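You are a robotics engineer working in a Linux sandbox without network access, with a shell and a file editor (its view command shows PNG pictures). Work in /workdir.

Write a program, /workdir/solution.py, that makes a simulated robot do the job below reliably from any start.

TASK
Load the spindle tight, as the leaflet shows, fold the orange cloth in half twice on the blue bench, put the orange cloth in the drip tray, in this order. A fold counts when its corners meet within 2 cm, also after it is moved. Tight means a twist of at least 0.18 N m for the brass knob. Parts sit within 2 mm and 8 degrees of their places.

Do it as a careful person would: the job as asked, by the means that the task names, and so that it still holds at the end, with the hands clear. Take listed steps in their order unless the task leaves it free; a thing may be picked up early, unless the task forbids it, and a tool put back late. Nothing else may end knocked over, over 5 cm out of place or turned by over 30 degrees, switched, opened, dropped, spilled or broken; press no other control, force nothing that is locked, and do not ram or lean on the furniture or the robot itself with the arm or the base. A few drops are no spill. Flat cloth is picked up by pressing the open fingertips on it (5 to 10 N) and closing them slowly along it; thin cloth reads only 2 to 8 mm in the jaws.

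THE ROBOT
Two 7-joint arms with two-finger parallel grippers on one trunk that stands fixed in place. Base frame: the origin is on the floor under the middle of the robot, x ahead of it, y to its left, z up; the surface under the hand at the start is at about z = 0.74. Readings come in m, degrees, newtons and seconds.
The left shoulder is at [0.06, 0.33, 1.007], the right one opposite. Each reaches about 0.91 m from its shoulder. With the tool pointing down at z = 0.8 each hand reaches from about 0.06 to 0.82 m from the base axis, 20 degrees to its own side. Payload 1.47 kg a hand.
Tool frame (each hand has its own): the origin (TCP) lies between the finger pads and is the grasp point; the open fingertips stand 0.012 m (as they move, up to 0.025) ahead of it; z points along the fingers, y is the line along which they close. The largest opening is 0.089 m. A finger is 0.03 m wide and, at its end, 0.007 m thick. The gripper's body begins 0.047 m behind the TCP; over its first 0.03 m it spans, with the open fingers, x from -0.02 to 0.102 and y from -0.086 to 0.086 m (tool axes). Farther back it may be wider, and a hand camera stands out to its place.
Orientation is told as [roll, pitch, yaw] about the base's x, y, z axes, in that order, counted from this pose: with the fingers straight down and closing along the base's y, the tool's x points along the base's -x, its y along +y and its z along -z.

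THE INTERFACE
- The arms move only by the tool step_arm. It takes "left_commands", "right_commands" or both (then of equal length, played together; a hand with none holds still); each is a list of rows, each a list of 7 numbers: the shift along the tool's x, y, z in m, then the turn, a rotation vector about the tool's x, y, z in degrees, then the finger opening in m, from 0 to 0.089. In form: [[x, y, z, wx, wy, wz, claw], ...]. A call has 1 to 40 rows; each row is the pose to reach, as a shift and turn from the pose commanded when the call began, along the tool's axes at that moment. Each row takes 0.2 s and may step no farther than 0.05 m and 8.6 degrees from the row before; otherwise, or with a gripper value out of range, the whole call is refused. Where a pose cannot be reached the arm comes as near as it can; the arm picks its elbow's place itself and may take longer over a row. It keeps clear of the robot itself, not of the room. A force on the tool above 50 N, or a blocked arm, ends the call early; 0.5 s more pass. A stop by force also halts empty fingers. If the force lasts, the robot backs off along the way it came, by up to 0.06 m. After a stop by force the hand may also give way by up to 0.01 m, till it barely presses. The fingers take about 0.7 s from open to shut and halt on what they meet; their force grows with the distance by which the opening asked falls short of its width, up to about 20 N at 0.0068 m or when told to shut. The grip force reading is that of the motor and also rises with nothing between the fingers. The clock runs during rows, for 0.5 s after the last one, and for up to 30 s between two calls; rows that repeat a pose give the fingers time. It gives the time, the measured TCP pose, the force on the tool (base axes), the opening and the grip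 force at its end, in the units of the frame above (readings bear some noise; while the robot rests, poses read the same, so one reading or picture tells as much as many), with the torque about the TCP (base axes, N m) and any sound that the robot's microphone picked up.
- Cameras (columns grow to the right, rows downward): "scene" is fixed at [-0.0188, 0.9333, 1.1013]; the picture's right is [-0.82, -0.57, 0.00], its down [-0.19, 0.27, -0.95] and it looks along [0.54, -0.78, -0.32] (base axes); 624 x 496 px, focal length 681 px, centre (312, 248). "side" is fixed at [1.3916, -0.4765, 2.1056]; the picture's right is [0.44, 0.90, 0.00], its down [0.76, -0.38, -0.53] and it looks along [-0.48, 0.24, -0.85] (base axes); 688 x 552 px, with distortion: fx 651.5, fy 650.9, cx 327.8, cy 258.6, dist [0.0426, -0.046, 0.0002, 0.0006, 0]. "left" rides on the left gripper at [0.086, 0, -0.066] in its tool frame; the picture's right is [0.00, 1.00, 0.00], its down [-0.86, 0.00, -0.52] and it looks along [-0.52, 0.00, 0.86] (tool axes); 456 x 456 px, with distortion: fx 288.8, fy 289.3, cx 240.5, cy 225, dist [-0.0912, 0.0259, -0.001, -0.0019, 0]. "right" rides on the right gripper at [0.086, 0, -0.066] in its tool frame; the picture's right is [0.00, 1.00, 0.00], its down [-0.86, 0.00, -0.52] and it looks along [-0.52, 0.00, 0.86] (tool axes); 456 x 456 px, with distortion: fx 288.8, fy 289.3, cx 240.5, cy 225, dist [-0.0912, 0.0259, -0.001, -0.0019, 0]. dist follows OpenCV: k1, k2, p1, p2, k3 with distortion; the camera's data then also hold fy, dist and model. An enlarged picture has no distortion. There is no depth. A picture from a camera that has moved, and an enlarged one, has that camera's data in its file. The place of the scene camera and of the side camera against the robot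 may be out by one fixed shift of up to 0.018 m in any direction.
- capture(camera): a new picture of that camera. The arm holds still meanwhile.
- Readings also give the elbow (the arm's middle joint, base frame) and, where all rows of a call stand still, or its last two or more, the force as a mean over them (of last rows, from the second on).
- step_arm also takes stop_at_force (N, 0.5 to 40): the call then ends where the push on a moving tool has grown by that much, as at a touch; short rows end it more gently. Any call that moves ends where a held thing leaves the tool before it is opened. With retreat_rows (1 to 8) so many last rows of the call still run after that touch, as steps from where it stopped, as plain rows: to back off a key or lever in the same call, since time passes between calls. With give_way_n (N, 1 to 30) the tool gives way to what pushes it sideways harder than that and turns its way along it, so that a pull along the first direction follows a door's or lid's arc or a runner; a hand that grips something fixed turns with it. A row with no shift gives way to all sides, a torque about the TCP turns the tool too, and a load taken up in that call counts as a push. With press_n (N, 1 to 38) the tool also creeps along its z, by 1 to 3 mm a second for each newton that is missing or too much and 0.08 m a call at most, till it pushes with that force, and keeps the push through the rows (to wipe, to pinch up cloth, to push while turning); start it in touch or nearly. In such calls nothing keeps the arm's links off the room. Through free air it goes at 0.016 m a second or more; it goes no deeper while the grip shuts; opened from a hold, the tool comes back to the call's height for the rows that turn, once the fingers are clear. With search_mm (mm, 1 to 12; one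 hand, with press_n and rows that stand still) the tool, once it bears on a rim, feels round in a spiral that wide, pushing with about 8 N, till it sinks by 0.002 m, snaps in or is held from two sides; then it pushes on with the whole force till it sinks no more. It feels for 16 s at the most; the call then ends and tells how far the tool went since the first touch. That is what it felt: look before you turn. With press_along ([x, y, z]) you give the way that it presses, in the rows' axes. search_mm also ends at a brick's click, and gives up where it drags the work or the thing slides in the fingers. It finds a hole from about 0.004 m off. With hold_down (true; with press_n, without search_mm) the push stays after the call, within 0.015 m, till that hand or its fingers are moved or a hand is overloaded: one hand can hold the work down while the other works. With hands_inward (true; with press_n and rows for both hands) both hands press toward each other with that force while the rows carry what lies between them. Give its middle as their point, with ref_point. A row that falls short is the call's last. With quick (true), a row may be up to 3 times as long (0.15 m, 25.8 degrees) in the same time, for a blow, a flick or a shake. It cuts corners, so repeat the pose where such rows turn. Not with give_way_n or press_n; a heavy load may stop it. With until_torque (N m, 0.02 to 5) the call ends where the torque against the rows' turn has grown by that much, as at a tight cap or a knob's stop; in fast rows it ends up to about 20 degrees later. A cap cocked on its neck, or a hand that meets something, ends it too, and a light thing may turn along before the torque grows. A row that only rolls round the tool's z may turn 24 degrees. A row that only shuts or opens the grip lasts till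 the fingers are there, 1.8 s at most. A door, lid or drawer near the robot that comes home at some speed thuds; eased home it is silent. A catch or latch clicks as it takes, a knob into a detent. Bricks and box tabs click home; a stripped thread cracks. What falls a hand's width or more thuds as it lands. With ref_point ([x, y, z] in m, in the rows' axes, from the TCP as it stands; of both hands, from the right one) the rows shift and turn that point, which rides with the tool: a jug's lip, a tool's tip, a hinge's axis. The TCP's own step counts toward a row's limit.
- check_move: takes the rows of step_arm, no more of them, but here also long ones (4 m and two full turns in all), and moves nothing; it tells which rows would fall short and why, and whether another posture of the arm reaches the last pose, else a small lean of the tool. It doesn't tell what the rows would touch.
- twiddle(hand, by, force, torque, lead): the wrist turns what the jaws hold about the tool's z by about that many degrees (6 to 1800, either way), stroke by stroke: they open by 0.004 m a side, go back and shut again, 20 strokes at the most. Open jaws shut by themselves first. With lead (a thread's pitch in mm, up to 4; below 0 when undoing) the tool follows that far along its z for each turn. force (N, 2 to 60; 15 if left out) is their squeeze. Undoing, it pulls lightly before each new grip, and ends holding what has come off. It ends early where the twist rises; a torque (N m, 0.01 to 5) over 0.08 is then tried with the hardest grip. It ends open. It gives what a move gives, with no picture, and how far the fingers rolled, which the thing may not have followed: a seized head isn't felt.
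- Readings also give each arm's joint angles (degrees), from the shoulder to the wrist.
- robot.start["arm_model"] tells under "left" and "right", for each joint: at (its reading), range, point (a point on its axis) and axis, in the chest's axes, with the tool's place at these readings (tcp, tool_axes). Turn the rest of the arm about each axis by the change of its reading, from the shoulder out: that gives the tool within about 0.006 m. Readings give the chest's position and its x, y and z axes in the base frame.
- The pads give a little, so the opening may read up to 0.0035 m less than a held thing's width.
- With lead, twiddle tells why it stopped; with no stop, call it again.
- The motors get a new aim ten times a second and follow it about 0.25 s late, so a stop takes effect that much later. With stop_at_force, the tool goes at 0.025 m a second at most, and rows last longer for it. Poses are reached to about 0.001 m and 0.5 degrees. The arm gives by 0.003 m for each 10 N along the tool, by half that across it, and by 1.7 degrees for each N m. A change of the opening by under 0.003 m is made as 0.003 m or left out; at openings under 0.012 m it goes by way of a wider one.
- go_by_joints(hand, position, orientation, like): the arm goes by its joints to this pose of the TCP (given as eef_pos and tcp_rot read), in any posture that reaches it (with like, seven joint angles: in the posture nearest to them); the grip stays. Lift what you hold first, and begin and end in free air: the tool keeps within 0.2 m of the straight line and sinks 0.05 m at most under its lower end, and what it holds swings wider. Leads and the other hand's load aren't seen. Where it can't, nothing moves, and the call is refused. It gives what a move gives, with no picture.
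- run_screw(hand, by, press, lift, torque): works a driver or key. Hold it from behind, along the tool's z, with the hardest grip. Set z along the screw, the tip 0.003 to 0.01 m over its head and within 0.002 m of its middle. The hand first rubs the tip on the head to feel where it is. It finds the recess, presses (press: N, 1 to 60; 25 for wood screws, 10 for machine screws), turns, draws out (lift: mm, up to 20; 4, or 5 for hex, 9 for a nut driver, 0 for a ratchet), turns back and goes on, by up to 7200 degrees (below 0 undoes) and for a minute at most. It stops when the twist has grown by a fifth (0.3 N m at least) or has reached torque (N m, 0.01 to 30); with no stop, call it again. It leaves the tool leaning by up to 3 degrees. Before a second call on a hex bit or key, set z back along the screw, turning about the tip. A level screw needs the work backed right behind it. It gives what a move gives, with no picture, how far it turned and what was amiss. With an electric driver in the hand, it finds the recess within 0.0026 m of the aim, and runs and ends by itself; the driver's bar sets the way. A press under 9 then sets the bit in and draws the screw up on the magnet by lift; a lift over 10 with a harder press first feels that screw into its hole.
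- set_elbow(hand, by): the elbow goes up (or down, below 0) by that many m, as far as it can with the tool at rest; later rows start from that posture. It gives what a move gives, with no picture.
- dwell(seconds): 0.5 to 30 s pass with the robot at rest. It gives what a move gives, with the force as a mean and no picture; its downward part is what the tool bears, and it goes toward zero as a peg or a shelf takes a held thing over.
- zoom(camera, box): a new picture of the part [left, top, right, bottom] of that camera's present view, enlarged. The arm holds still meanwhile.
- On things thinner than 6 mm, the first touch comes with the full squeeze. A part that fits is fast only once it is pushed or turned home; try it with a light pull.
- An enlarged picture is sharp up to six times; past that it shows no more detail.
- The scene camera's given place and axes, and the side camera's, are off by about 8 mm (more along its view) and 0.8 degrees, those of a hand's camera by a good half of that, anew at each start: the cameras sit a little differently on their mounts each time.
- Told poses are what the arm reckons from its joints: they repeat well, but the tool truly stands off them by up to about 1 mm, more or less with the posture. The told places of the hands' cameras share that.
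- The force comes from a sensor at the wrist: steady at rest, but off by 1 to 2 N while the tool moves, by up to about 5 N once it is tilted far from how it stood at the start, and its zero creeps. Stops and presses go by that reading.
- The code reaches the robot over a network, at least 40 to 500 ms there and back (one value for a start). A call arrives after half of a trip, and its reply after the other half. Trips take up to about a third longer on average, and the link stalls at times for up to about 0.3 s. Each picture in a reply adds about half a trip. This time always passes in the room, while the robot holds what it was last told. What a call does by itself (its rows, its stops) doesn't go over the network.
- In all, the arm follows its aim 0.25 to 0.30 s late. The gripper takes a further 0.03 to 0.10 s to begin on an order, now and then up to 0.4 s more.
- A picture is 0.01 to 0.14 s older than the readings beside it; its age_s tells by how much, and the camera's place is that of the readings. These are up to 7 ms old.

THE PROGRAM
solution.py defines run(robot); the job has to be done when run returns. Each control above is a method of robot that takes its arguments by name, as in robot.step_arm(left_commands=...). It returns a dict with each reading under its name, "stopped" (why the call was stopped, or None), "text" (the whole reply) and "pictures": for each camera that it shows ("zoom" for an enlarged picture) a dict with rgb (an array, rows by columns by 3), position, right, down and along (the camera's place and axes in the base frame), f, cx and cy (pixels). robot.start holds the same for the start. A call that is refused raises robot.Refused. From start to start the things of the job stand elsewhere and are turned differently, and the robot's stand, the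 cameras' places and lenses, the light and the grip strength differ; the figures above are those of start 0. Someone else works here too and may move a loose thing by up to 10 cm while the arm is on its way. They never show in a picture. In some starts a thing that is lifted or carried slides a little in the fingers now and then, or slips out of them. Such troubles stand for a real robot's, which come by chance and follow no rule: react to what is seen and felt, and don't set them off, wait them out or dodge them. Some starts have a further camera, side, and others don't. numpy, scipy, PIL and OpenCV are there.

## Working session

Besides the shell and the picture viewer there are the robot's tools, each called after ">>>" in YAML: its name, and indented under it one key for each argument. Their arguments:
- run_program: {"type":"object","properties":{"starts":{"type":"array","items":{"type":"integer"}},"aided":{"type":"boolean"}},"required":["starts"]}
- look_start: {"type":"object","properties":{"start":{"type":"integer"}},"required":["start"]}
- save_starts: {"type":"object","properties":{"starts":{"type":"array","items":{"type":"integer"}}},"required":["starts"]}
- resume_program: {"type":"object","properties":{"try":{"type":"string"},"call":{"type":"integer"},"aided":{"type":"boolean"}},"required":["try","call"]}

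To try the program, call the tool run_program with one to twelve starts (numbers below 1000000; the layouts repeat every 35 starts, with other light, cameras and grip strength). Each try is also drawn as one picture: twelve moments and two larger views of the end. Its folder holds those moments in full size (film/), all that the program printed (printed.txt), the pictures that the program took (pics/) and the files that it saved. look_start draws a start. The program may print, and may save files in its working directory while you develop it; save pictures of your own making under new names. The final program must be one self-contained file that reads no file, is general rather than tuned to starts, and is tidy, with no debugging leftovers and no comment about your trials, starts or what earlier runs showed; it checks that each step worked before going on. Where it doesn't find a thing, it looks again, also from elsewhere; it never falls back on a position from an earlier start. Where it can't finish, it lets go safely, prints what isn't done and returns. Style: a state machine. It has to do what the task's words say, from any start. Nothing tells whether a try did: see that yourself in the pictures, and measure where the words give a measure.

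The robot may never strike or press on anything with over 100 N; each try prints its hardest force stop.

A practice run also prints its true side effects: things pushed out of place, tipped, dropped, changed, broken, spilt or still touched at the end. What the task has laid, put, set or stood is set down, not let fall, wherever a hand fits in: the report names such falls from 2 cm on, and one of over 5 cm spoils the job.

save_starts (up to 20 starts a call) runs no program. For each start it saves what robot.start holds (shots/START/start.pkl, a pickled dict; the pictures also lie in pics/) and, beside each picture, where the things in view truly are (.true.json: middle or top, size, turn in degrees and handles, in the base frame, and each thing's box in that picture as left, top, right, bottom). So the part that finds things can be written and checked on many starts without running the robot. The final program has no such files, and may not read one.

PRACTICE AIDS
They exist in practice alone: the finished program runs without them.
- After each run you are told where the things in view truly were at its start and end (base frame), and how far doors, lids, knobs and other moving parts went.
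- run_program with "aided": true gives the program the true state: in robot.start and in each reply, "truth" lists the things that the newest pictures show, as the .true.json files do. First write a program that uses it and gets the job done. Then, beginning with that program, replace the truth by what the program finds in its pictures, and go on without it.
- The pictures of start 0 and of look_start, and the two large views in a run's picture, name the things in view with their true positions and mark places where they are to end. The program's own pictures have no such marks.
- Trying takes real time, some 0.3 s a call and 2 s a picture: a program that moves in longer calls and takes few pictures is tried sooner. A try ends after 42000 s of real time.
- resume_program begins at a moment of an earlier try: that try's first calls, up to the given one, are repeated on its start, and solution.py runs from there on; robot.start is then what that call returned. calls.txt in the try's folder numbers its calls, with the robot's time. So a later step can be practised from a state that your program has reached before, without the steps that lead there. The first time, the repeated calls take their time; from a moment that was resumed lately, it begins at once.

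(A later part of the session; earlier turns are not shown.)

>>> run_program:
  starts: [25,28,1,2,7,8,9,10,11,12,14,15]
  aided: true

```text
start 25: the program ran to its end; ended at 590 s after 307 calls; force stops 0; side effects: none; picture: runs/050_start25/film.png
truly, at the start (base frame, m): dipping spindle middle [0.316, 0.334, 0.795], turned 141.0 degrees; white spacer middle [0.283, 0.144, 0.747], turned -84.0 degrees; large stator middle [0.577, 0.213, 0.75], turned 83.0 degrees; white spacer middle [0.454, 0.249, 0.747], turned -151.0 degrees; medium stator middle [0.541, 0.134, 0.748], turned 93.0 degrees; white spacer middle [0.341, 0.084, 0.747], turned 148.0 degrees; small stator middle [0.521, 0.395, 0.747], turned 19.0 degrees; brass knob middle [0.258, 0.248, 0.751], turned -110.0 degrees; orange cloth middle [0.416, -0.115, 0.741], its own corners [[0.303, 0.059, 0.741], [0.239, -0.222, 0.741], [0.529, -0.289, 0.741], [0.589, -0.012, 0.741]], 100% lying open; blue bench top [0.55, -0.1, 0.74], turned -90.0 degrees; drip tray top [0.498, -0.488, 0.744], turned -116.0 degrees; leaflet middle [0.753, 0.234, 0.873], turned -91.0 degrees
truly, at the end (base frame, m): dipping spindle middle [0.319, 0.335, 0.795], turned 140.0 degrees; white spacer middle [0.32, 0.336, 0.789], turned -82.0 degrees; large stator middle [0.32, 0.335, 0.772], turned 82.0 degrees; white spacer middle [0.319, 0.335, 0.755], turned -152.0 degrees; medium stator middle [0.319, 0.336, 0.804], turned 98.0 degrees; white spacer middle [0.319, 0.335, 0.82], turned 149.0 degrees; small stator middle [0.319, 0.335, 0.834], turned 19.0 degrees; brass knob middle [0.319, 0.335, 0.853], turned -25.0 degrees; orange cloth middle [0.498, -0.494, 0.748], its own corners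 [[0.592, -0.458, 0.748], [0.588, -0.456, 0.747], [0.588, -0.463, 0.745], [0.588, -0.46, 0.75]], 26% lying open; blue bench top [0.55, -0.1, 0.74], turned -90.0 degrees; drip tray top [0.498, -0.488, 0.744], turned -116.0 degrees; drip tray middle [0.498, -0.488, 0.75], turned -116.0 degrees

start 28: the program ran to its end; ended at 477 s after 392 calls; force stops 1, the hardest at 50 N; side effects: none; picture: runs/050_start28/film.png
truly, at the start (base frame, m): dipping spindle middle [0.468, 0.16, 0.795], turned -137.0 degrees; white spacer middle [0.455, 0.373, 0.747], turned -92.0 degrees; large stator middle [0.364, 0.342, 0.75], turned -133.0 degrees; white spacer middle [0.391, 0.241, 0.747], turned 40.0 degrees; medium stator middle [0.563, 0.316, 0.748], turned -68.0 degrees; white spacer middle [0.253, 0.128, 0.747], turned 50.0 degrees; small stator middle [0.566, 0.452, 0.747], turned -155.0 degrees; brass knob middle [0.27, 0.24, 0.751], turned -23.0 degrees; orange cloth middle [0.426, -0.094, 0.741], its own corners [[0.264, 0.036, 0.741], [0.291, -0.251, 0.741], [0.588, -0.224, 0.741], [0.558, 0.058, 0.741]], 100% lying open; blue bench top [0.55, -0.05, 0.74], turned -90.0 degrees; drip tray top [0.461, -0.418, 0.744], turned -124.0 degrees; leaflet middle [0.719, 0.277, 0.873], turned -87.0 degrees; drip tray middle [0.461, -0.418, 0.75], turned -124.0 degrees
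truly, at the end (base frame, m): dipping spindle middle [0.467, 0.16, 0.795], turned -137.0 degrees; white spacer middle [0.467, 0.159, 0.789], turned -92.0 degrees; large stator middle [0.467, 0.16, 0.772], turned -133.0 degrees; white spacer middle [0.467, 0.159, 0.755], turned 40.0 degrees; medium stator middle [0.467, 0.16, 0.804], turned -71.0 degrees; white spacer middle [0.467, 0.16, 0.82], turned 50.0 degrees; small stator middle [0.466, 0.16, 0.834], turned 172.0 degrees; brass knob middle [0.269, 0.246, 0.752], turned 3.0 degrees; orange cloth middle [0.426, -0.094, 0.741], its own corners [[0.264, 0.036, 0.741], [0.291, -0.251, 0.741], [0.588, -0.224, 0.741], [0.558, 0.058, 0.741]], 100% lying open; blue bench top [0.55, -0.05, 0.74], turned -90.0 degrees; drip tray top [0.461, -0.418, 0.744], turned -124.0 degrees; drip tray middle [0.461, -0.418, 0.75], turned -124.0 degrees; leaflet middle [0.719, 0.277, 0.873], turned -87.0 degrees

start 1: the program ran to its end; ended at 726 s after 325 calls; force stops 0; side effects: none; picture: runs/050_start1/film.png
truly, at the start (base frame, m): dipping spindle middle [0.522, 0.353, 0.795], turned 2.0 degrees; white spacer middle [0.336, 0.17, 0.747], turned -94.0 degrees; large stator middle [0.546, 0.117, 0.75], turned 91.0 degrees; white spacer middle [0.568, 0.232, 0.747], turned -135.0 degrees; medium stator middle [0.338, 0.302, 0.748], turned 107.0 degrees; white spacer middle [0.568, 0.186, 0.747], turned 140.0 degrees; small stator middle [0.482, 0.198, 0.747], turned -11.0 degrees; brass knob middle [0.38, 0.07, 0.751], turned -130.0 degrees; orange cloth middle [0.428, -0.146, 0.741], its own corners [[0.296, 0.014, 0.741], [0.265, -0.273, 0.741], [0.561, -0.305, 0.741], [0.588, -0.023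, 0.741]], 100% lying open; blue bench top [0.55, -0.1, 0.74], turned -90.0 degrees; drip tray top [0.444, -0.431, 0.744], turned -88.0 degrees; drip tray middle [0.444, -0.431, 0.75], turned -88.0 degrees
truly, at the end (base frame, m): dipping spindle middle [0.525, 0.36, 0.795], turned 3.0 degrees; white spacer middle [0.525, 0.36, 0.82], turned -94.0 degrees; large stator middle [0.525, 0.36, 0.772], turned 89.0 degrees; white spacer middle [0.525, 0.36, 0.755], turned -135.0 degrees; medium stator middle [0.525, 0.36, 0.804], turned 106.0 degrees; white spacer middle [0.525, 0.36, 0.789], turned 139.0 degrees; small stator middle [0.525, 0.36, 0.834], turned -12.0 degrees; brass knob middle [0.525, 0.36, 0.853], turned 170.0 degrees; orange cloth middle [0.451, -0.433, 0.749], its own corners [[0.525, -0.364, 0.748], [0.512, -0.362, 0.746], [0.526, -0.378, 0.745], [0.52, -0.366, 0.75]], 26% lying open; blue bench top [0.55, -0.1, 0.74], turned -90.0 degrees; drip tray top [0.444, -0.431, 0.744], turned -88.0 degrees; drip tray middle [0.444, -0.431, 0.75], turned -88.0 degrees

start 2: the program ran to its end; ended at 628 s after 288 calls; force stops 0; side effects: none; picture: runs/050_start2/film.png
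truly, at the start (base frame, m): dipping spindle middle [0.548, 0.15, 0.795], turned 102.0 degrees; white spacer middle [0.549, 0.277, 0.747], turned -178.0 degrees; large stator middle [0.662, 0.201, 0.75], turned -27.0 degrees; white spacer middle [0.702, 0.383, 0.747], turned 164.0 degrees; medium stator middle [0.458, 0.221, 0.748], turned -178.0 degrees; white spacer middle [0.545, 0.374, 0.747], turned 70.0 degrees; small stator middle [0.347, 0.154, 0.747], turned 149.0 degrees; brass knob middle [0.451, 0.156, 0.751], turned 81.0 degrees; orange cloth middle [0.573, -0.084, 0.741], its own corners [[0.421, 0.057, 0.741], [0.428, -0.232, 0.741], [0.725, -0.225, 0.741], [0.716, 0.059, 0.741]], 100% lying open; blue bench top [0.65, -0.05, 0.74], turned -90.0 degrees; drip tray top [0.621, -0.349, 0.744], turned -91.0 degrees; leaflet middle [0.862, 0.226, 0.873], turned -92.0 degrees; drip tray middle [0.621, -0.349, 0.75], turned -91.0 degrees
truly, at the end (base frame, m): dipping spindle middle [0.554, 0.151, 0.795], turned 101.0 degrees; white spacer middle [0.554, 0.151, 0.755], turned 179.0 degrees; large stator middle [0.554, 0.151, 0.772], turned -32.0 degrees; white spacer middle [0.554, 0.151, 0.82], turned 162.0 degrees; medium stator middle [0.554, 0.152, 0.804], turned 178.0 degrees; white spacer middle [0.554, 0.152, 0.789], turned 59.0 degrees; small stator middle [0.554, 0.151, 0.834], turned 147.0 degrees; brass knob middle [0.554, 0.151, 0.853], turned 126.0 degrees; orange cloth middle [0.62, -0.346, 0.747], its own corners [[0.692, -0.274, 0.748], [0.688, -0.274, 0.746], [0.691, -0.284, 0.745], [0.689, -0.279, 0.75]], 25% lying open; blue bench top [0.65, -0.05, 0.74], turned -90.0 degrees; drip tray top [0.621, -0.349, 0.744], turned -91.0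 degrees; drip tray middle [0.621, -0.349, 0.75], turned -91.0 degrees

start 7: the program ran to its end; ended at 764 s after 312 calls; force stops 0; side effects: none; picture: runs/050_start7/film.png
truly, at the start (base frame, m): dipping spindle middle [0.499, 0.163, 0.795], turned -7.0 degrees; white spacer middle [0.421, 0.426, 0.747], turned -90.0 degrees; large stator middle [0.613, 0.157, 0.75], turned -47.0 degrees; white spacer middle [0.367, 0.436, 0.747], turned -107.0 degrees; medium stator middle [0.432, 0.353, 0.748], turned 52.0 degrees; white spacer middle [0.553, 0.239, 0.747], turned -25.0 degrees; small stator middle [0.504, 0.276, 0.747], turned -84.0 degrees; brass knob middle [0.339, 0.141, 0.751], turned -92.0 degrees; orange cloth middle [0.542, -0.066, 0.741], its own corners [[0.383, 0.067, 0.741], [0.404, -0.221, 0.741], [0.701, -0.199, 0.741], [0.677, 0.083, 0.741]], 100% lying open; blue bench top [0.65, -0.05, 0.74], turned -90.0 degrees; drip tray top [0.496, -0.378, 0.744], turned -91.0 degrees; drip tray middle [0.496, -0.378, 0.75], turned -91.0 degrees; leaflet middle [0.818, 0.284, 0.873], turned -86.0 degrees
truly, at the end (base frame, m): dipping spindle middle [0.502, 0.162, 0.795], turned -8.0 degrees; white spacer middle [0.502, 0.162, 0.789], turned -92.0 degrees; large stator middle [0.502, 0.163, 0.772], turned -49.0 degrees; white spacer middle [0.502, 0.163, 0.82], turned -102.0 degrees; medium stator middle [0.501, 0.162, 0.804], turned 49.0 degrees; white spacer middle [0.502, 0.162, 0.755], turned -26.0 degrees; small stator middle [0.502, 0.163, 0.834], turned -81.0 degrees; brass knob middle [0.502, 0.162, 0.853], turned -46.0 degrees; orange cloth middle [0.501, -0.376, 0.747], its own corners [[0.572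, -0.304, 0.748], [0.568, -0.304, 0.747], [0.572, -0.314, 0.745], [0.569, -0.309, 0.75]], 26% lying open; blue bench top [0.65, -0.05, 0.74], turned -90.0 degrees; drip tray top [0.496, -0.378, 0.744], turned -91.0 degrees; drip tray middle [0.496, -0.378, 0.75], turned -91.0 degrees

start 8: the program ran to its end; ended at 576 s after 286 calls; force stops 0; side effects: none; picture: runs/050_start8/film.png
truly, at the start (base frame, m): dipping spindle middle [0.332, 0.375, 0.795], turned 40.0 degrees; white spacer middle [0.312, 0.056, 0.747], turned 179.0 degrees; large stator middle [0.479, 0.334, 0.75], turned 15.0 degrees; white spacer middle [0.423, 0.069, 0.747], turned -41.0 degrees; medium stator middle [0.641, 0.197, 0.748], turned -47.0 degrees; white spacer middle [0.544, 0.111, 0.747], turned -31.0 degrees; small stator middle [0.48, 0.135, 0.747], turned 135.0 degrees; brass knob middle [0.33, 0.218, 0.751], turned 125.0 degrees; orange cloth middle [0.509, -0.127, 0.741], its own corners [[0.345, 0.0, 0.741], [0.377, -0.287, 0.741], [0.673, -0.254, 0.741], [0.638, 0.028, 0.741]], 100% lying open; blue bench top [0.6, -0.1, 0.74], turned -90.0 degrees; drip tray top [0.459, -0.42, 0.744], turned -95.0 degrees; leaflet middle [0.814, 0.193, 0.873], turned -94.0 degrees
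truly, at the end (base frame, m): dipping spindle middle [0.336, 0.378, 0.795], turned 40.0 degrees; white spacer middle [0.336, 0.377, 0.789], turned 173.0 degrees; large stator middle [0.336, 0.378, 0.772], turned 14.0 degrees; white spacer middle [0.336, 0.378, 0.755], turned -42.0 degrees; medium stator middle [0.336, 0.378, 0.804], turned -50.0 degrees; white spacer middle [0.336, 0.378, 0.82], turned -34.0 degrees; small stator middle [0.336, 0.378, 0.834], turned 133.0 degrees; brass knob middle [0.336, 0.378, 0.853], turned -170.0 degrees; orange cloth middle [0.462, -0.431, 0.748], its own corners [[0.541, -0.368, 0.748], [0.539, -0.37, 0.747], [0.539, -0.375, 0.745], [0.538, -0.372, 0.75]], 26% lying open; blue bench top [0.6, -0.1, 0.74], turned -90.0 degrees; drip tray top [0.459, -0.42, 0.744], turned -95.0 degrees; drip tray middle [0.459, -0.42, 0.75], turned -95.0 degrees

start 9: the program ran to its end; ended at 554 s after 279 calls; force stops 0; side effects: none; picture: runs/050_start9/film.png
truly, at the start (base frame, m): dipping spindle middle [0.57, 0.218, 0.795], turned 51.0 degrees; white spacer middle [0.45, 0.308, 0.747], turned -107.0 degrees; large stator middle [0.606, 0.063, 0.75], turned 178.0 degrees; white spacer middle [0.272, 0.135, 0.747], turned 5.0 degrees; medium stator middle [0.525, 0.111, 0.748], turned -61.0 degrees; white spacer middle [0.394, 0.151, 0.747], turned -33.0 degrees; small stator middle [0.293, 0.409, 0.747], turned -172.0 degrees; brass knob middle [0.436, 0.223, 0.751], turned -91.0 degrees; orange cloth middle [0.445, -0.127, 0.741], its own corners [[0.322, 0.04, 0.741], [0.275, -0.245, 0.741], [0.568, -0.294, 0.741], [0.612, -0.014, 0.741]], 100% lying open; blue bench top [0.55, -0.1, 0.74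], turned -90.0 degrees; drip tray top [0.415, -0.487, 0.744], turned -55.0 degrees; leaflet middle [0.756, 0.149, 0.873], turned -93.0 degrees; drip tray middle [0.415, -0.487, 0.75], turned -55.0 degrees
truly, at the end (base frame, m): dipping spindle middle [0.573, 0.221, 0.795], turned 51.0 degrees; white spacer middle [0.573, 0.222, 0.755], turned -146.0 degrees; large stator middle [0.573, 0.222, 0.772], turned 180.0 degrees; white spacer middle [0.572, 0.221, 0.82], turned 12.0 degrees; medium stator middle [0.573, 0.222, 0.804], turned -61.0 degrees; white spacer middle [0.573, 0.221, 0.789], turned -34.0 degrees; small stator middle [0.573, 0.221, 0.834], turned -159.0 degrees; brass knob middle [0.573, 0.221, 0.853], turned -8.0 degrees; orange cloth middle [0.431, -0.485, 0.748], its own corners [[0.456, -0.386, 0.748], [0.454, -0.389, 0.747], [0.457, -0.394, 0.745], [0.455, -0.392, 0.75]], 26% lying open; blue bench top [0.55, -0.1, 0.74], turned -90.0 degrees; drip tray top [0.415, -0.487, 0.744], turned -55.0 degrees; drip tray middle [0.415, -0.487, 0.75], turned -55.0 degrees

start 10: the program ran to its end; ended at 590 s after 286 calls; force stops 0; side effects: none; picture: runs/050_start10/film.png
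truly, at the start (base frame, m): dipping spindle middle [0.512, 0.092, 0.795], turned 5.0 degrees; white spacer middle [0.487, 0.429, 0.747], turned -30.0 degrees; large stator middle [0.527, 0.356, 0.75], turned 94.0 degrees; white spacer middle [0.418, 0.199, 0.747], turned 179.0 degrees; medium stator middle [0.665, 0.217, 0.748], turned -137.0 degrees; white spacer middle [0.578, 0.076, 0.747], turned 177.0 degrees; small stator middle [0.622, 0.289, 0.747], turned -6.0 degrees; brass knob middle [0.665, 0.111, 0.751], turned 67.0 degrees; orange cloth middle [0.6, -0.112, 0.741], its own corners [[0.434, 0.013, 0.741], [0.472, -0.276, 0.741], [0.766, -0.237, 0.741], [0.727, 0.044, 0.741]], 100% lying open; blue bench top [0.7, -0.1, 0.74], turned -90.0 degrees; drip tray top [0.54, -0.395, 0.744], turned -75.0 degrees; drip tray middle [0.54, -0.395, 0.75], turned -75.0 degrees; leaflet middle [0.847, 0.212, 0.873], turned -88.0 degrees
truly, at the end (base frame, m): dipping spindle middle [0.517, 0.092, 0.795], turned 11.0 degrees; white spacer middle [0.517, 0.092, 0.82], turned -40.0 degrees; large stator middle [0.517, 0.092, 0.772], turned 99.0 degrees; white spacer middle [0.517, 0.092, 0.789], turned -176.0 degrees; medium stator middle [0.517, 0.092, 0.804], turned -134.0 degrees; white spacer middle [0.517, 0.092, 0.755], turned 179.0 degrees; small stator middle [0.517, 0.092, 0.834], turned -9.0 degrees; brass knob middle [0.517, 0.092, 0.853], turned 71.0 degrees; orange cloth middle [0.54, -0.396, 0.747], its own corners [[0.592, -0.311, 0.748], [0.589, -0.312, 0.746], [0.594, -0.318, 0.745], [0.59, -0.315, 0.75]], 26% lying open; blue bench top [0.7, -0.1, 0.74], turned -90.0 degrees; drip tray top [0.54, -0.396, 0.744], turned -75.0 degrees; drip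 tray middle [0.54, -0.396, 0.75], turned -75.0 degrees

start 11: the program ran to its end; ended at 714 s after 317 calls; force stops 0; side effects: none; picture: runs/050_start11/film.png
truly, at the start (base frame, m): dipping spindle middle [0.517, 0.212, 0.795], turned 124.0 degrees; white spacer middle [0.46, 0.307, 0.747], turned 82.0 degrees; large stator middle [0.31, 0.28, 0.75], turned 117.0 degrees; white spacer middle [0.359, 0.399, 0.747], turned 94.0 degrees; medium stator middle [0.395, 0.331, 0.748], turned -55.0 degrees; white spacer middle [0.454, 0.438, 0.747], turned -81.0 degrees; small stator middle [0.605, 0.322, 0.747], turned 100.0 degrees; brass knob middle [0.516, 0.327, 0.751], turned 42.0 degrees; orange cloth middle [0.496, -0.024, 0.741], its own corners [[0.36, 0.133, 0.741], [0.336, -0.155, 0.741], [0.632, -0.18, 0.741], [0.653, 0.103, 0.741]], 100% lying open; blue bench top [0.6, 0.0, 0.74], turned -90.0 degrees; drip tray top [0.557, -0.386, 0.744], turned -60.0 degrees; leaflet middle [0.768, 0.267, 0.873], turned -89.0 degrees; drip tray middle [0.557, -0.386, 0.75], turned -60.0 degrees
truly, at the end (base frame, m): dipping spindle middle [0.524, 0.219, 0.795], turned 126.0 degrees; white spacer middle [0.524, 0.219, 0.755], turned 71.0 degrees; large stator middle [0.524, 0.219, 0.772], turned 116.0 degrees; white spacer middle [0.524, 0.219, 0.82], turned 90.0 degrees; medium stator middle [0.524, 0.219, 0.804], turned -72.0 degrees; white spacer middle [0.524, 0.219, 0.789], turned -80.0 degrees; small stator middle [0.524, 0.219, 0.834], turned 102.0 degrees; brass knob middle [0.524, 0.219, 0.853], turned 101.0 degrees; orange cloth middle [0.553, -0.385, 0.748], its own corners [[0.576, -0.287, 0.748], [0.574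, -0.29, 0.746], [0.583, -0.295, 0.745], [0.577, -0.293, 0.75]], 27% lying open; blue bench top [0.6, 0.0, 0.74], turned -90.0 degrees; drip tray top [0.557, -0.386, 0.744], turned -60.0 degrees; drip tray middle [0.557, -0.386, 0.75], turned -60.0 degrees

start 12: the program ran to its end; ended at 671 s after 311 calls; force stops 0; side effects: none; picture: runs/050_start12/film.png
truly, at the start (base frame, m): dipping spindle middle [0.573, 0.119, 0.795], turned -86.0 degrees; white spacer middle [0.47, 0.13, 0.747], turned 95.0 degrees; large stator middle [0.391, 0.093, 0.75], turned -129.0 degrees; white spacer middle [0.559, 0.225, 0.747], turned -155.0 degrees; medium stator middle [0.49, 0.323, 0.748], turned 53.0 degrees; white spacer middle [0.505, 0.167, 0.747], turned -25.0 degrees; small stator middle [0.449, 0.215, 0.747], turned 164.0 degrees; brass knob middle [0.338, 0.381, 0.751], turned 173.0 degrees; orange cloth middle [0.485, -0.119, 0.741], its own corners [[0.353, 0.041, 0.741], [0.321, -0.246, 0.741], [0.617, -0.279, 0.741], [0.646, 0.003, 0.741]], 100% lying open; blue bench top [0.6, -0.1, 0.74], turned -90.0 degrees; drip tray top [0.527, -0.396, 0.744], turned -89.0 degrees; leaflet middle [0.773, 0.238, 0.873], turned -98.0 degrees
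truly, at the end (base frame, m): dipping spindle middle [0.576, 0.118, 0.795], turned -72.0 degrees; white spacer middle [0.576, 0.119, 0.789], turned 108.0 degrees; large stator middle [0.576, 0.119, 0.772], turned -118.0 degrees; white spacer middle [0.576, 0.118, 0.82], turned -147.0 degrees; medium stator middle [0.576, 0.119, 0.804], turned 62.0 degrees; white spacer middle [0.576, 0.119, 0.755], turned -64.0 degrees; small stator middle [0.576, 0.119, 0.834], turned 161.0 degrees; brass knob middle [0.576, 0.118, 0.853], turned -135.0 degrees; orange cloth middle [0.53, -0.403, 0.748], its own corners [[0.6, -0.329, 0.748], [0.596, -0.333, 0.747], [0.597, -0.339, 0.745], [0.597, -0.332, 0.75]], 26% lying open; blue bench top [0.6, -0.1, 0.74], turned -90.0 degrees; drip tray top [0.527, -0.396, 0.744], turned -89.0 degrees; drip tray middle [0.527, -0.396, 0.75], turned -89.0 degrees

start 14: the program ran to its end; ended at 612 s after 286 calls; force stops 0; side effects: none; picture: runs/050_start14/film.png
truly, at the start (base frame, m): dipping spindle middle [0.687, 0.16, 0.795], turned 4.0 degrees; white spacer middle [0.594, 0.436, 0.747], turned 8.0 degrees; large stator middle [0.479, 0.262, 0.75], turned 66.0 degrees; white spacer middle [0.413, 0.431, 0.747], turned 104.0 degrees; medium stator middle [0.531, 0.488, 0.748], turned -76.0 degrees; white spacer middle [0.414, 0.18, 0.747], turned -118.0 degrees; small stator middle [0.515, 0.144, 0.747], turned -37.0 degrees; brass knob middle [0.6, 0.197, 0.751], turned 2.0 degrees; orange cloth middle [0.545, -0.091, 0.741], its own corners [[0.395, 0.052, 0.741], [0.398, -0.237, 0.741], [0.695, -0.234, 0.741], [0.69, 0.05, 0.741]], 100% lying open; blue bench top [0.65, -0.05, 0.74],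 turned -90.0 degrees; drip tray top [0.53, -0.412, 0.744], turned -91.0 degrees; drip tray middle [0.53, -0.412, 0.75], turned -91.0 degrees
truly, at the end (base frame, m): dipping spindle middle [0.692, 0.163, 0.795], turned 7.0 degrees; white spacer middle [0.692, 0.163, 0.789], turned 8.0 degrees; large stator middle [0.692, 0.163, 0.772], turned 68.0 degrees; white spacer middle [0.692, 0.163, 0.82], turned 102.0 degrees; medium stator middle [0.692, 0.163, 0.804], turned -76.0 degrees; white spacer middle [0.692, 0.163, 0.755], turned -48.0 degrees; small stator middle [0.692, 0.162, 0.834], turned -38.0 degrees; brass knob middle [0.692, 0.163, 0.853], turned -120.0 degrees; orange cloth middle [0.533, -0.415, 0.747], its own corners [[0.606, -0.345, 0.748], [0.602, -0.345, 0.747], [0.603, -0.353, 0.745], [0.603, -0.349, 0.75]], 27% lying open; blue bench top [0.65, -0.05, 0.74], turned -90.0 degrees; drip tray top [0.53, -0.412, 0.744], turned -91.0 degrees; drip tray middle [0.53, -0.412, 0.75], turned -91.0 degrees

start 15: the program ran to its end; ended at 924 s after 420 calls; force stops 0; side effects: none; picture: runs/050_start15/film.png
truly, at the start (base frame, m): dipping spindle middle [0.559, 0.096, 0.795], turned 179.0 degrees; white spacer middle [0.393, 0.26, 0.747], turned 70.0 degrees; large stator middle [0.366, 0.156, 0.75], turned 93.0 degrees; white spacer middle [0.462, 0.141, 0.747], turned 101.0 degrees; medium stator middle [0.538, 0.182, 0.748], turned -24.0 degrees; white spacer middle [0.331, 0.084, 0.747], turned 163.0 degrees; small stator middle [0.365, 0.435, 0.747], turned 136.0 degrees; brass knob middle [0.626, 0.305, 0.751], turned -167.0 degrees; orange cloth middle [0.518, -0.112, 0.741], its own corners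 [[0.349, 0.008, 0.741], [0.394, -0.278, 0.741], [0.688, -0.231, 0.741], [0.641, 0.048, 0.741]], 100% lying open; blue bench top [0.6, -0.1, 0.74], turned -90.0 degrees; drip tray top [0.561, -0.468, 0.744], turned -122.0 degrees; leaflet middle [0.796, 0.205, 0.873], turned -90.0 degrees; drip tray middle [0.561, -0.468, 0.75], turned -122.0 degrees
truly, at the end (base frame, m): dipping spindle middle [0.565, 0.097, 0.795], turned 179.0 degrees; white spacer middle [0.565, 0.097, 0.82], turned 65.0 degrees; large stator middle [0.565, 0.097, 0.772], turned 91.0 degrees; white spacer middle [0.565, 0.097, 0.755], turned 101.0 degrees; medium stator middle [0.565, 0.097, 0.804], turned -27.0 degrees; white spacer middle [0.565, 0.097, 0.789], turned 161.0 degrees; small stator middle [0.565, 0.096, 0.834], turned 132.0 degrees; brass knob middle [0.565, 0.097, 0.853], turned 126.0 degrees; orange cloth middle [0.471, -0.098, 0.744], its own corners [[0.529, -0.014, 0.742], [0.525, -0.016, 0.741], [0.536, -0.033, 0.741], [0.536, -0.028, 0.746]], 27% lying open; blue bench top [0.6, -0.1, 0.74], turned -90.0 degrees; drip tray top [0.561, -0.468, 0.744], turned -122.0 degrees; drip tray middle [0.561, -0.468, 0.75], turned -122.0 degrees
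```

```bash
cd /workdir && ./l2 050 | head -300
```

```text
## 1
187   spot err 190 spindle [1.5,1.4]
224 pinch [0.0023,0.0023]
242 cloth [ 0.448 -0.143] yaw -2 size [150.0,300.1] own [[67,152],[70,-146],[71,-147],[64,147]] near 6 far 299
244 plan ['left','right'] 0.0 6
pinch [0.0036,0.0023]
PRINT fold_again: the fingers did not catch all the layers of the cloth
264 cloth [ 0.452 -0.143] yaw 1 size [149.7,294.6] own [[70,150],[67,-147],[73,-141],[66,144]] near 9 far 297
266 plan ['left','right'] 0.0 6
pinch [0.0048,0.0029]
PRINT fold_again: the fingers did not catch all the layers of the cloth
286 cloth [ 0.455 -0.143] yaw 2 size [149.4,291.4] own [[73,142],[68,-144],[75,-138],[63,146]] near 11 far 290
288 plan ['left','right'] 0.0 6
pinch [0.0048,0.0036]
306 cloth [ 0.462 -0.133] yaw -7 size [150.5,152.9] own [[71,74],[57,73],[73,53],[65,73]] near 21 far 26
308 changed cm2 6.0078
pinch [0.0048]
323 cloth [ 0.449 -0.43 ] yaw -2 size [147.8,147.6] own [[73,69],[60,70],[74,55],[68,66]] near 14 far 21
in tray 0.0847
seats [-0.5,-0.0,-0.5,-0.9,-0.3,-0.1] spot errs [1.0,2.0] time 725.5 pics 74
## 2
95   search 104 ['[-0.0006,0.0006,-0.0656]']
136   spot err 140 spindle [1.6,-3.1]
229 pinch [0.0026,0.0026]
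247 cloth [ 0.5   -0.086] yaw 2 size [149.6,300.2] own [[68,152],[71,-146],[73,-146],[70,145]] near 8 far 298
249 plan ['left','right'] 0.0 6
pinch [0.0032,0.0051]
267 cloth [ 0.498 -0.06 ] yaw 3 size [149.9,152.1] own [[73,74],[68,72],[70,60],[70,71]] near 11 far 14
269 pinch [0.0061]
286 cloth [ 0.615 -0.342] yaw 0 size [145.5,145.5] own [[77,68],[73,68],[76,58],[74,63]] near 7 far 10
in tray 0.0775
seats [-0.1,-0.3,-0.9,-1.0,-0.5,0.2] spot errs [0.8,3.5] time 627.2 pics 69
## 7
77   search 86 ['[-0.0001,-0.0006,-0.0724]']
233 pinch [0.0027,0.0023]
251 cloth [ 0.469 -0.072] yaw 4 size [150.1,298.4] own [[69,151],[70,-147],[72,-147],[70,144]] near 8 far 298
253 plan ['left','right'] 0.0 6
pinch [0.0034,0.003]
PRINT fold_again: the fingers did not catch all the layers of the cloth
273 cloth [ 0.473 -0.072] yaw 6 size [148.8,294.5] own [[70,150],[72,-145],[71,-145],[70,143]] near 7 far 295
275 plan ['left','right'] 0.0 6
pinch [0.0034,0.0053]
293 cloth [ 0.471 -0.046] yaw 6 size [149.1,152.5] own [[72,75],[67,72],[72,59],[70,69]] near 12 far 16
295 pinch [0.0065]
310 cloth [ 0.5  -0.37] yaw -1 size [148.4,148.1] own [[71,68],[67,68],[71,58],[68,63]] near 8 far 11
in tray 0.0762
seats [-0.1,-0.3,-0.1,0.0,-0.2,-0.8] spot errs [0.7,1.6] time 762.8 pics 70
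## 8
94   spot err 106 spindle [2.1,-1.0]
115   spot err 119 spindle [2.0,-1.2]
229 pinch [0.0023,0.0023]
247 cloth [ 0.466 -0.13 ] yaw 6 size [150.1,299.6] own [[67,151],[70,-147],[71,-147],[69,144]] near 8 far 298
249 plan ['left','right'] 0.0 6
pinch [0.0044,0.004]
267 cloth [ 0.464 -0.106] yaw 5 size [151.4,152.5] own [[72,72],[68,70],[70,60],[70,69]] near 10 far 13
269 pinch [0.0048]
284 cloth [ 0.459 -0.435] yaw -6 size [146.8,145.4] own [[75,75],[73,73],[73,68],[72,71]] near 5 far 8
in tray 0.085
seats [-0.6,-0.5,-0.4,0.0,-0.6,-0.9] spot errs [1.1,2.3] time 575.5 pics 67
## 9
157   spot err 160 spindle [1.4,-1.7]
spot err 169 spindle [1.5,-1.6]
222 pinch [0.0024,0.0024]
240 cloth [ 0.47  -0.132] yaw -10 size [150.7,298.5] own [[66,150],[68,-147],[71,-146],[68,144]] near 6 far 297
242 plan ['left','right'] 0.0 6
pinch [0.0036,0.0052]
260 cloth [ 0.472 -0.106] yaw -10 size [152.2,152.6] own [[72,75],[66,71],[67,64],[70,71]] near 8 far 13
262 pinch [0.0052]
277 cloth [ 0.435 -0.484] yaw 31 size [147.6,148.6] own [[69,73],[66,72],[66,66],[65,69]] near 6 far 9
in tray 0.0901
seats [-0.2,-0.1,-0.7,-0.0,0.4,-0.3] spot errs [1.2,2.2] time 553.9 pics 67
## 10
57   search 65 []
118   search 126 ['[0.0004,0.0004,-0.0007]']
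229 pinch [0.0023,0.0023]
247 cloth [ 0.531 -0.12 ] yaw 7 size [149.8,299.4] own [[67,151],[70,-146],[73,-146],[69,144]] near 7 far 297
249 plan ['left','right'] 0.0 6
pinch [0.0036,0.0052]
267 cloth [ 0.527 -0.094] yaw 9 size [150.1,153.2] own [[73,74],[67,69],[72,59],[71,70]] near 12 far 15
269 pinch [0.0064]
284 cloth [ 0.535 -0.395] yaw 12 size [148.1,147.1] own [[73,70],[70,70],[74,63],[70,66]] near 7 far 8
in tray 0.0826
seats [-0.1,0.1,-0.0,-0.8,-0.8,-0.2] spot errs [0.6,1.2] time 589.7 pics 68
## 11
78   search 87 []
147   search 157 ['[-0.0003,-0.0002,-0.0006]']
260 pinch [0.0023,0.0029]
278 cloth [ 0.468 -0.021] yaw -4 size [150.2,299.0] own [[67,152],[70,-147],[71,-147],[69,145]] near 7 far 299
280 plan ['left','right'] 0.0 6
pinch [0.0036,0.0065]
298 cloth [0.471 0.006] yaw -3 size [150.5,152.1] own [[70,76],[65,72],[72,58],[69,71]] near 14 far 18
300 pinch [0.0052]
315 cloth [ 0.545 -0.382] yaw 30 size [145.7,146.5] own [[75,66],[71,64],[77,56],[72,60]] near 8 far 11
in tray 0.0781
seats [-0.6,0.1,-0.2,-0.3,-0.7,-0.1] spot errs [0.7,1.7] time 713.9 pics 77
## 12
63 seen 8 views 6 missing ['spacer'] maxerr 1
166   search 175 ['[-0.0001,0.0006,-0.0004]']
188   search 197 ['[-0.0007,-0.0007,-0.0005]']
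255 pinch [0.0024,0.0024]
272 cloth [ 0.468 -0.115] yaw -6 size [149.9,298.4] own [[69,149],[70,-148],[73,-147],[70,143]] near 6 far 298
274 plan ['left','right'] 0.0 6
pinch [0.0057,0.0057]
292 cloth [ 0.471 -0.088] yaw -6 size [152.1,152.4] own [[73,73],[67,70],[69,63],[71,69]] near 7 far 12
294 pinch [0.0049]
309 cloth [ 0.526 -0.403] yaw 0 size [145.5,145.5] own [[74,74],[70,70],[71,64],[71,71]] near 6 far 11
in tray 0.0821
seats [-0.0,-1.7,-0.4,-0.5,-0.4] spot errs [0.9,1.7] time 670.4 pics 84
## 14
2 seen 2 views 7 missing [] maxerr 14
47   spot err 49 spacer [0.8,1.9]
spot err 52 spacer [1.1,1.7]
57   spot err 61 spindle [0.8,2.3]
77   search 85 []
spot err 89 spindle [1.5,2.5]
99   spot err 103 spindle [1.7,2.8]
search 108 ['[-0.0007,-0.0006,-0.0008]']
spot err 112 spindle [1.5,2.9]
122   spot err 126 spindle [1.5,2.5]
search 131 ['[-0.0002,0.0005,-0.0003]']
spot err 135 spindle [1.3,2.2]
144   spot err 148 spindle [1.3,2.4]
spot err 154 spindle [1.9,2.2]
164   spot err 168 spindle [1.8,2.0]
spot err 177 spindle [2.1,2.3]
185   spot err 187 spindle [2.2,2.4]
spot err 191 spindle [2.0,2.6]
194   spot err 197 spindle [1.6,2.2]
207   spot err 227 spindle [1.2,2.5]
229 pinch [0.0024,0.0024]
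247 cloth [ 0.476 -0.089] yaw 2 size [151.1,298.5] own [[67,150],[69,-147],[70,-147],[69,142]] near 8 far 297
249 plan ['left','right'] 0.0 6
pinch [0.0036,0.0052]
267 cloth [ 0.473 -0.062] yaw 4 size [151.9,152.9] own [[73,72],[67,68],[68,60],[70,68]] near 8 far 13
269 pinch [0.006]
284 cloth [ 0.533 -0.417] yaw -3 size [152.2,150.3] own [[69,76],[65,75],[66,67],[66,71]] near 6 far 9
in tray 0.0821
seats [-0.1,0.3,-1.0,-0.4,0.0,-0.1] spot errs [2.1,3.3] time 611.6 pics 67
## 15
55   search 62 []
75   search 83 []
119   spot err 130 spindle [1.8,1.5]
140   spot err 150 spindle [1.6,1.5]
160   spot err 164 spindle [1.6,1.6]
206 knob top 0.0
229 pinch [0.0025,0.0025]
247 cloth [ 0.469 -0.12 ] yaw 8 size [150.5,299.2] own [[67,151],[70,-147],[71,-146],[68,144]] near 8 far 299
249 plan ['left','right'] 0.0 6
pinch [0.0047,0.0032]
267 cloth [ 0.47 -0.1 ] yaw 6 size [150.2,157.8] own [[67,80],[63,78],[72,60],[73,65]] near 7 far 20
269 changed cm2 13.3055
PRINT stow: the cloth is not where it was
281 cloth [ 0.47  -0.099] yaw 5 size [149.1,156.2] own [[67,79],[62,78],[72,60],[72,65]] near 7 far 20
283 changed cm2 13.3503
PRINT stow: the cloth is not where it was
295 cloth [ 0.47 -0.1 ] yaw 6 size [148.9,156.3] own [[67,79],[63,78],[72,60],[73,65]] near 7 far 20
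297 changed cm2 13.8918
PRINT stow: the cloth is not where it was
308 cloth [ 0.47  -0.099] yaw 5 size [148.8,156.6] own [[67,79],[63,77],[72,60],[72,64]] near 7 far 20
310 changed cm2 14.2547
PRINT stow: the cloth is not where it was
322 cloth [ 0.47  -0.099] yaw 5 size [149.0,156.5] own [[66,80],[62,78],[72,60],[72,65]] near 7 far 20
324 changed cm2 13.5603
PRINT stow: the cloth is not where it was
336 cloth [ 0.47  -0.099] yaw 6 size [149.0,156.6] own [[67,79],[63,78],[72,60],[73,65]] near 7 far 20
338 changed cm2 13.6324
PRINT stow: the cloth is not where it was
350 cloth [ 0.47  -0.099] yaw 6 size [148.7,156.3] own [[67,79],[63,78],[72,60],[73,65]] near 7 far 20
352 changed cm2 13.4576
PRINT stow: the cloth is not where it was
364 cloth [ 0.47  -0.099] yaw 6 size [148.9,156.5] own [[67,79],[63,78],[72,60],[73,65]] near 7 far 20
366 changed cm2 13.8365
PRINT stow: the cloth is not where it was
378 cloth [ 0.47  -0.099] yaw 6 size [148.8,156.4] own [[67,79],[63,77],[72,59],[73,64]] near 7 far 20
380 changed cm2 13.2513
PRINT stow: the cloth is not where it was
392 cloth [ 0.47  -0.099] yaw 5 size [148.8,156.4] own [[66,80],[62,78],[72,60],[72,65]] near 7 far 20
394 changed cm2 14.1989
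PRINT stow: the cloth is not where it was
406 cloth [ 0.47  -0.099] yaw 5 size [148.9,156.5] own [[67,79],[63,78],[72,60],[72,65]] near 7 far 20
408 changed cm2 13.5952
PRINT stow: the cloth is not where it was
415 PRINT Not done: the cloth is not in the drip tray.
seats [-0.1,0.1,-0.1,-0.0,-0.0,-0.1] spot errs [1.1,2.3] time 924.2 pics 95
## 25
75   spot err 84 spindle [0.6,-2.0]
94   spot err 98 spindle [0.4,-2.0]
search 102 ['[-0.0011,0.0002,-0.0664]']
spot err 106 spindle [0.5,-2.0]
115   spot err 119 spindle [0.6,-2.3]
spot err 128 spindle [0.9,-2.1]
138   spot err 142 spindle [1.1,-2.9]
159   spot err 163 spindle [0.8,-2.1]
spot err 170 spindle [1.3,-1.6]
250 pinch [0.0024,0.0024]
268 cloth [ 0.443 -0.123] yaw -12 size [150.6,299.5] own [[68,152],[69,-147],[72,-146],[69,145]] near 7 far 299
270 plan ['left','right'] 0.0 6
pinch [0.0051,0.0057]
288 cloth [ 0.446 -0.096] yaw -12 size [152.4,152.6] own [[72,75],[66,72],[69,65],[69,72]] near 7 far 11
290 pinch [0.0057]
305 cloth [ 0.499 -0.495] yaw -23 size [150.5,151.2] own [[71,71],[67,71],[69,64],[68,67]] near 6 far 7
in tray 0.0843
seats [-0.7,-0.6,-0.5,-1.1,-0.4,-0.8] spot errs [1.4,3.1] time 590.3 pics 73
## 28
62   spot err 71 spindle [-1.9,-1.0]
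81   spot err 85 spindle [-2.1,-0.9]
153   spot err 158 spacer [-63.4,10.9]
PRINT fetch: the spacer is not where it was
200   spot err 210 spindle [-2.3,0.4]
225 seen 5 views 1 missing [] maxerr 2 [('knob',array([0.261,0.235]),array([-0.82,-0.57, 0.  ]),65)]
238 PRINT fetch: the fingers missed the knob
252 seen 5 views 1 missing [] maxerr 2 [('knob',array([0.26 ,0.237]),array([-0.87,-0.5 , 0.  ]),65)]
266   ! 274 stopped in row 1 (left hand): the force on the tool passed its limit at 50 N (the readings are from after the stop); t
PRINT fetch: the fingers missed the knob
280 seen 2 views 1 missing [] maxerr 4 [('knob',array([0.273,0.246]),array([-0.94, 0.34, 0.  ]),66)]
286 PRINT fetch: there is no room for the hand
291 seen 2 views 1 missing [] maxerr 4 [('knob',array([0.273,0.246]),array([-0.94, 0.34, 0.  ]),66)]
297 PRINT fetch: there is no room for the hand
302 seen 2 views 1 missing [] maxerr 4 [('knob',array([0.273,0.246]),array([-0.94, 0.34, 0.  ]),66)]
308 PRINT fetch: there is no room for the hand
313 seen 2 views 1 missing [] maxerr 4 [('knob',array([0.273,0.246]),array([-0.94, 0.34, 0.  ]),66)]
319 PRINT fetch: there is no room for the hand
324 seen 7 views 1 missing [] maxerr 2 [('knob',array([0.27 ,0.244]),array([-0.91, 0.42, 0.  ]),66)]
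342 PRINT fetch: there is no room for the hand
347 seen 2 views 1 missing [] maxerr 3 [('knob',array([0.272,0.246]),array([-0.94, 0.34, 0.  ]),66)]
353 PRINT fetch: there is no room for the hand
358 seen 7 views 1 missing [] maxerr 2 [('knob',array([0.27 ,0.245]),array([-0.91, 0.42, 0.  ]),66)]
376 PRINT fetch: there is no room for the hand
381 seen 2 views 1 missing [] maxerr 3 [('knob',array([0.272,0.246]),array([-0.94, 0.34, 0.  ]),66)]
387 PRINT fetch: there is no room for the hand
387 PRINT Not done: the spindle is not loaded tight; the cloth is not folded twice; the cloth is not in the drip tray.
seats [-0.0,-0.3,-0.1,-0.0,-1.9,-0.3] spot errs [1.4,64.3] time 477.0 pics 140
```

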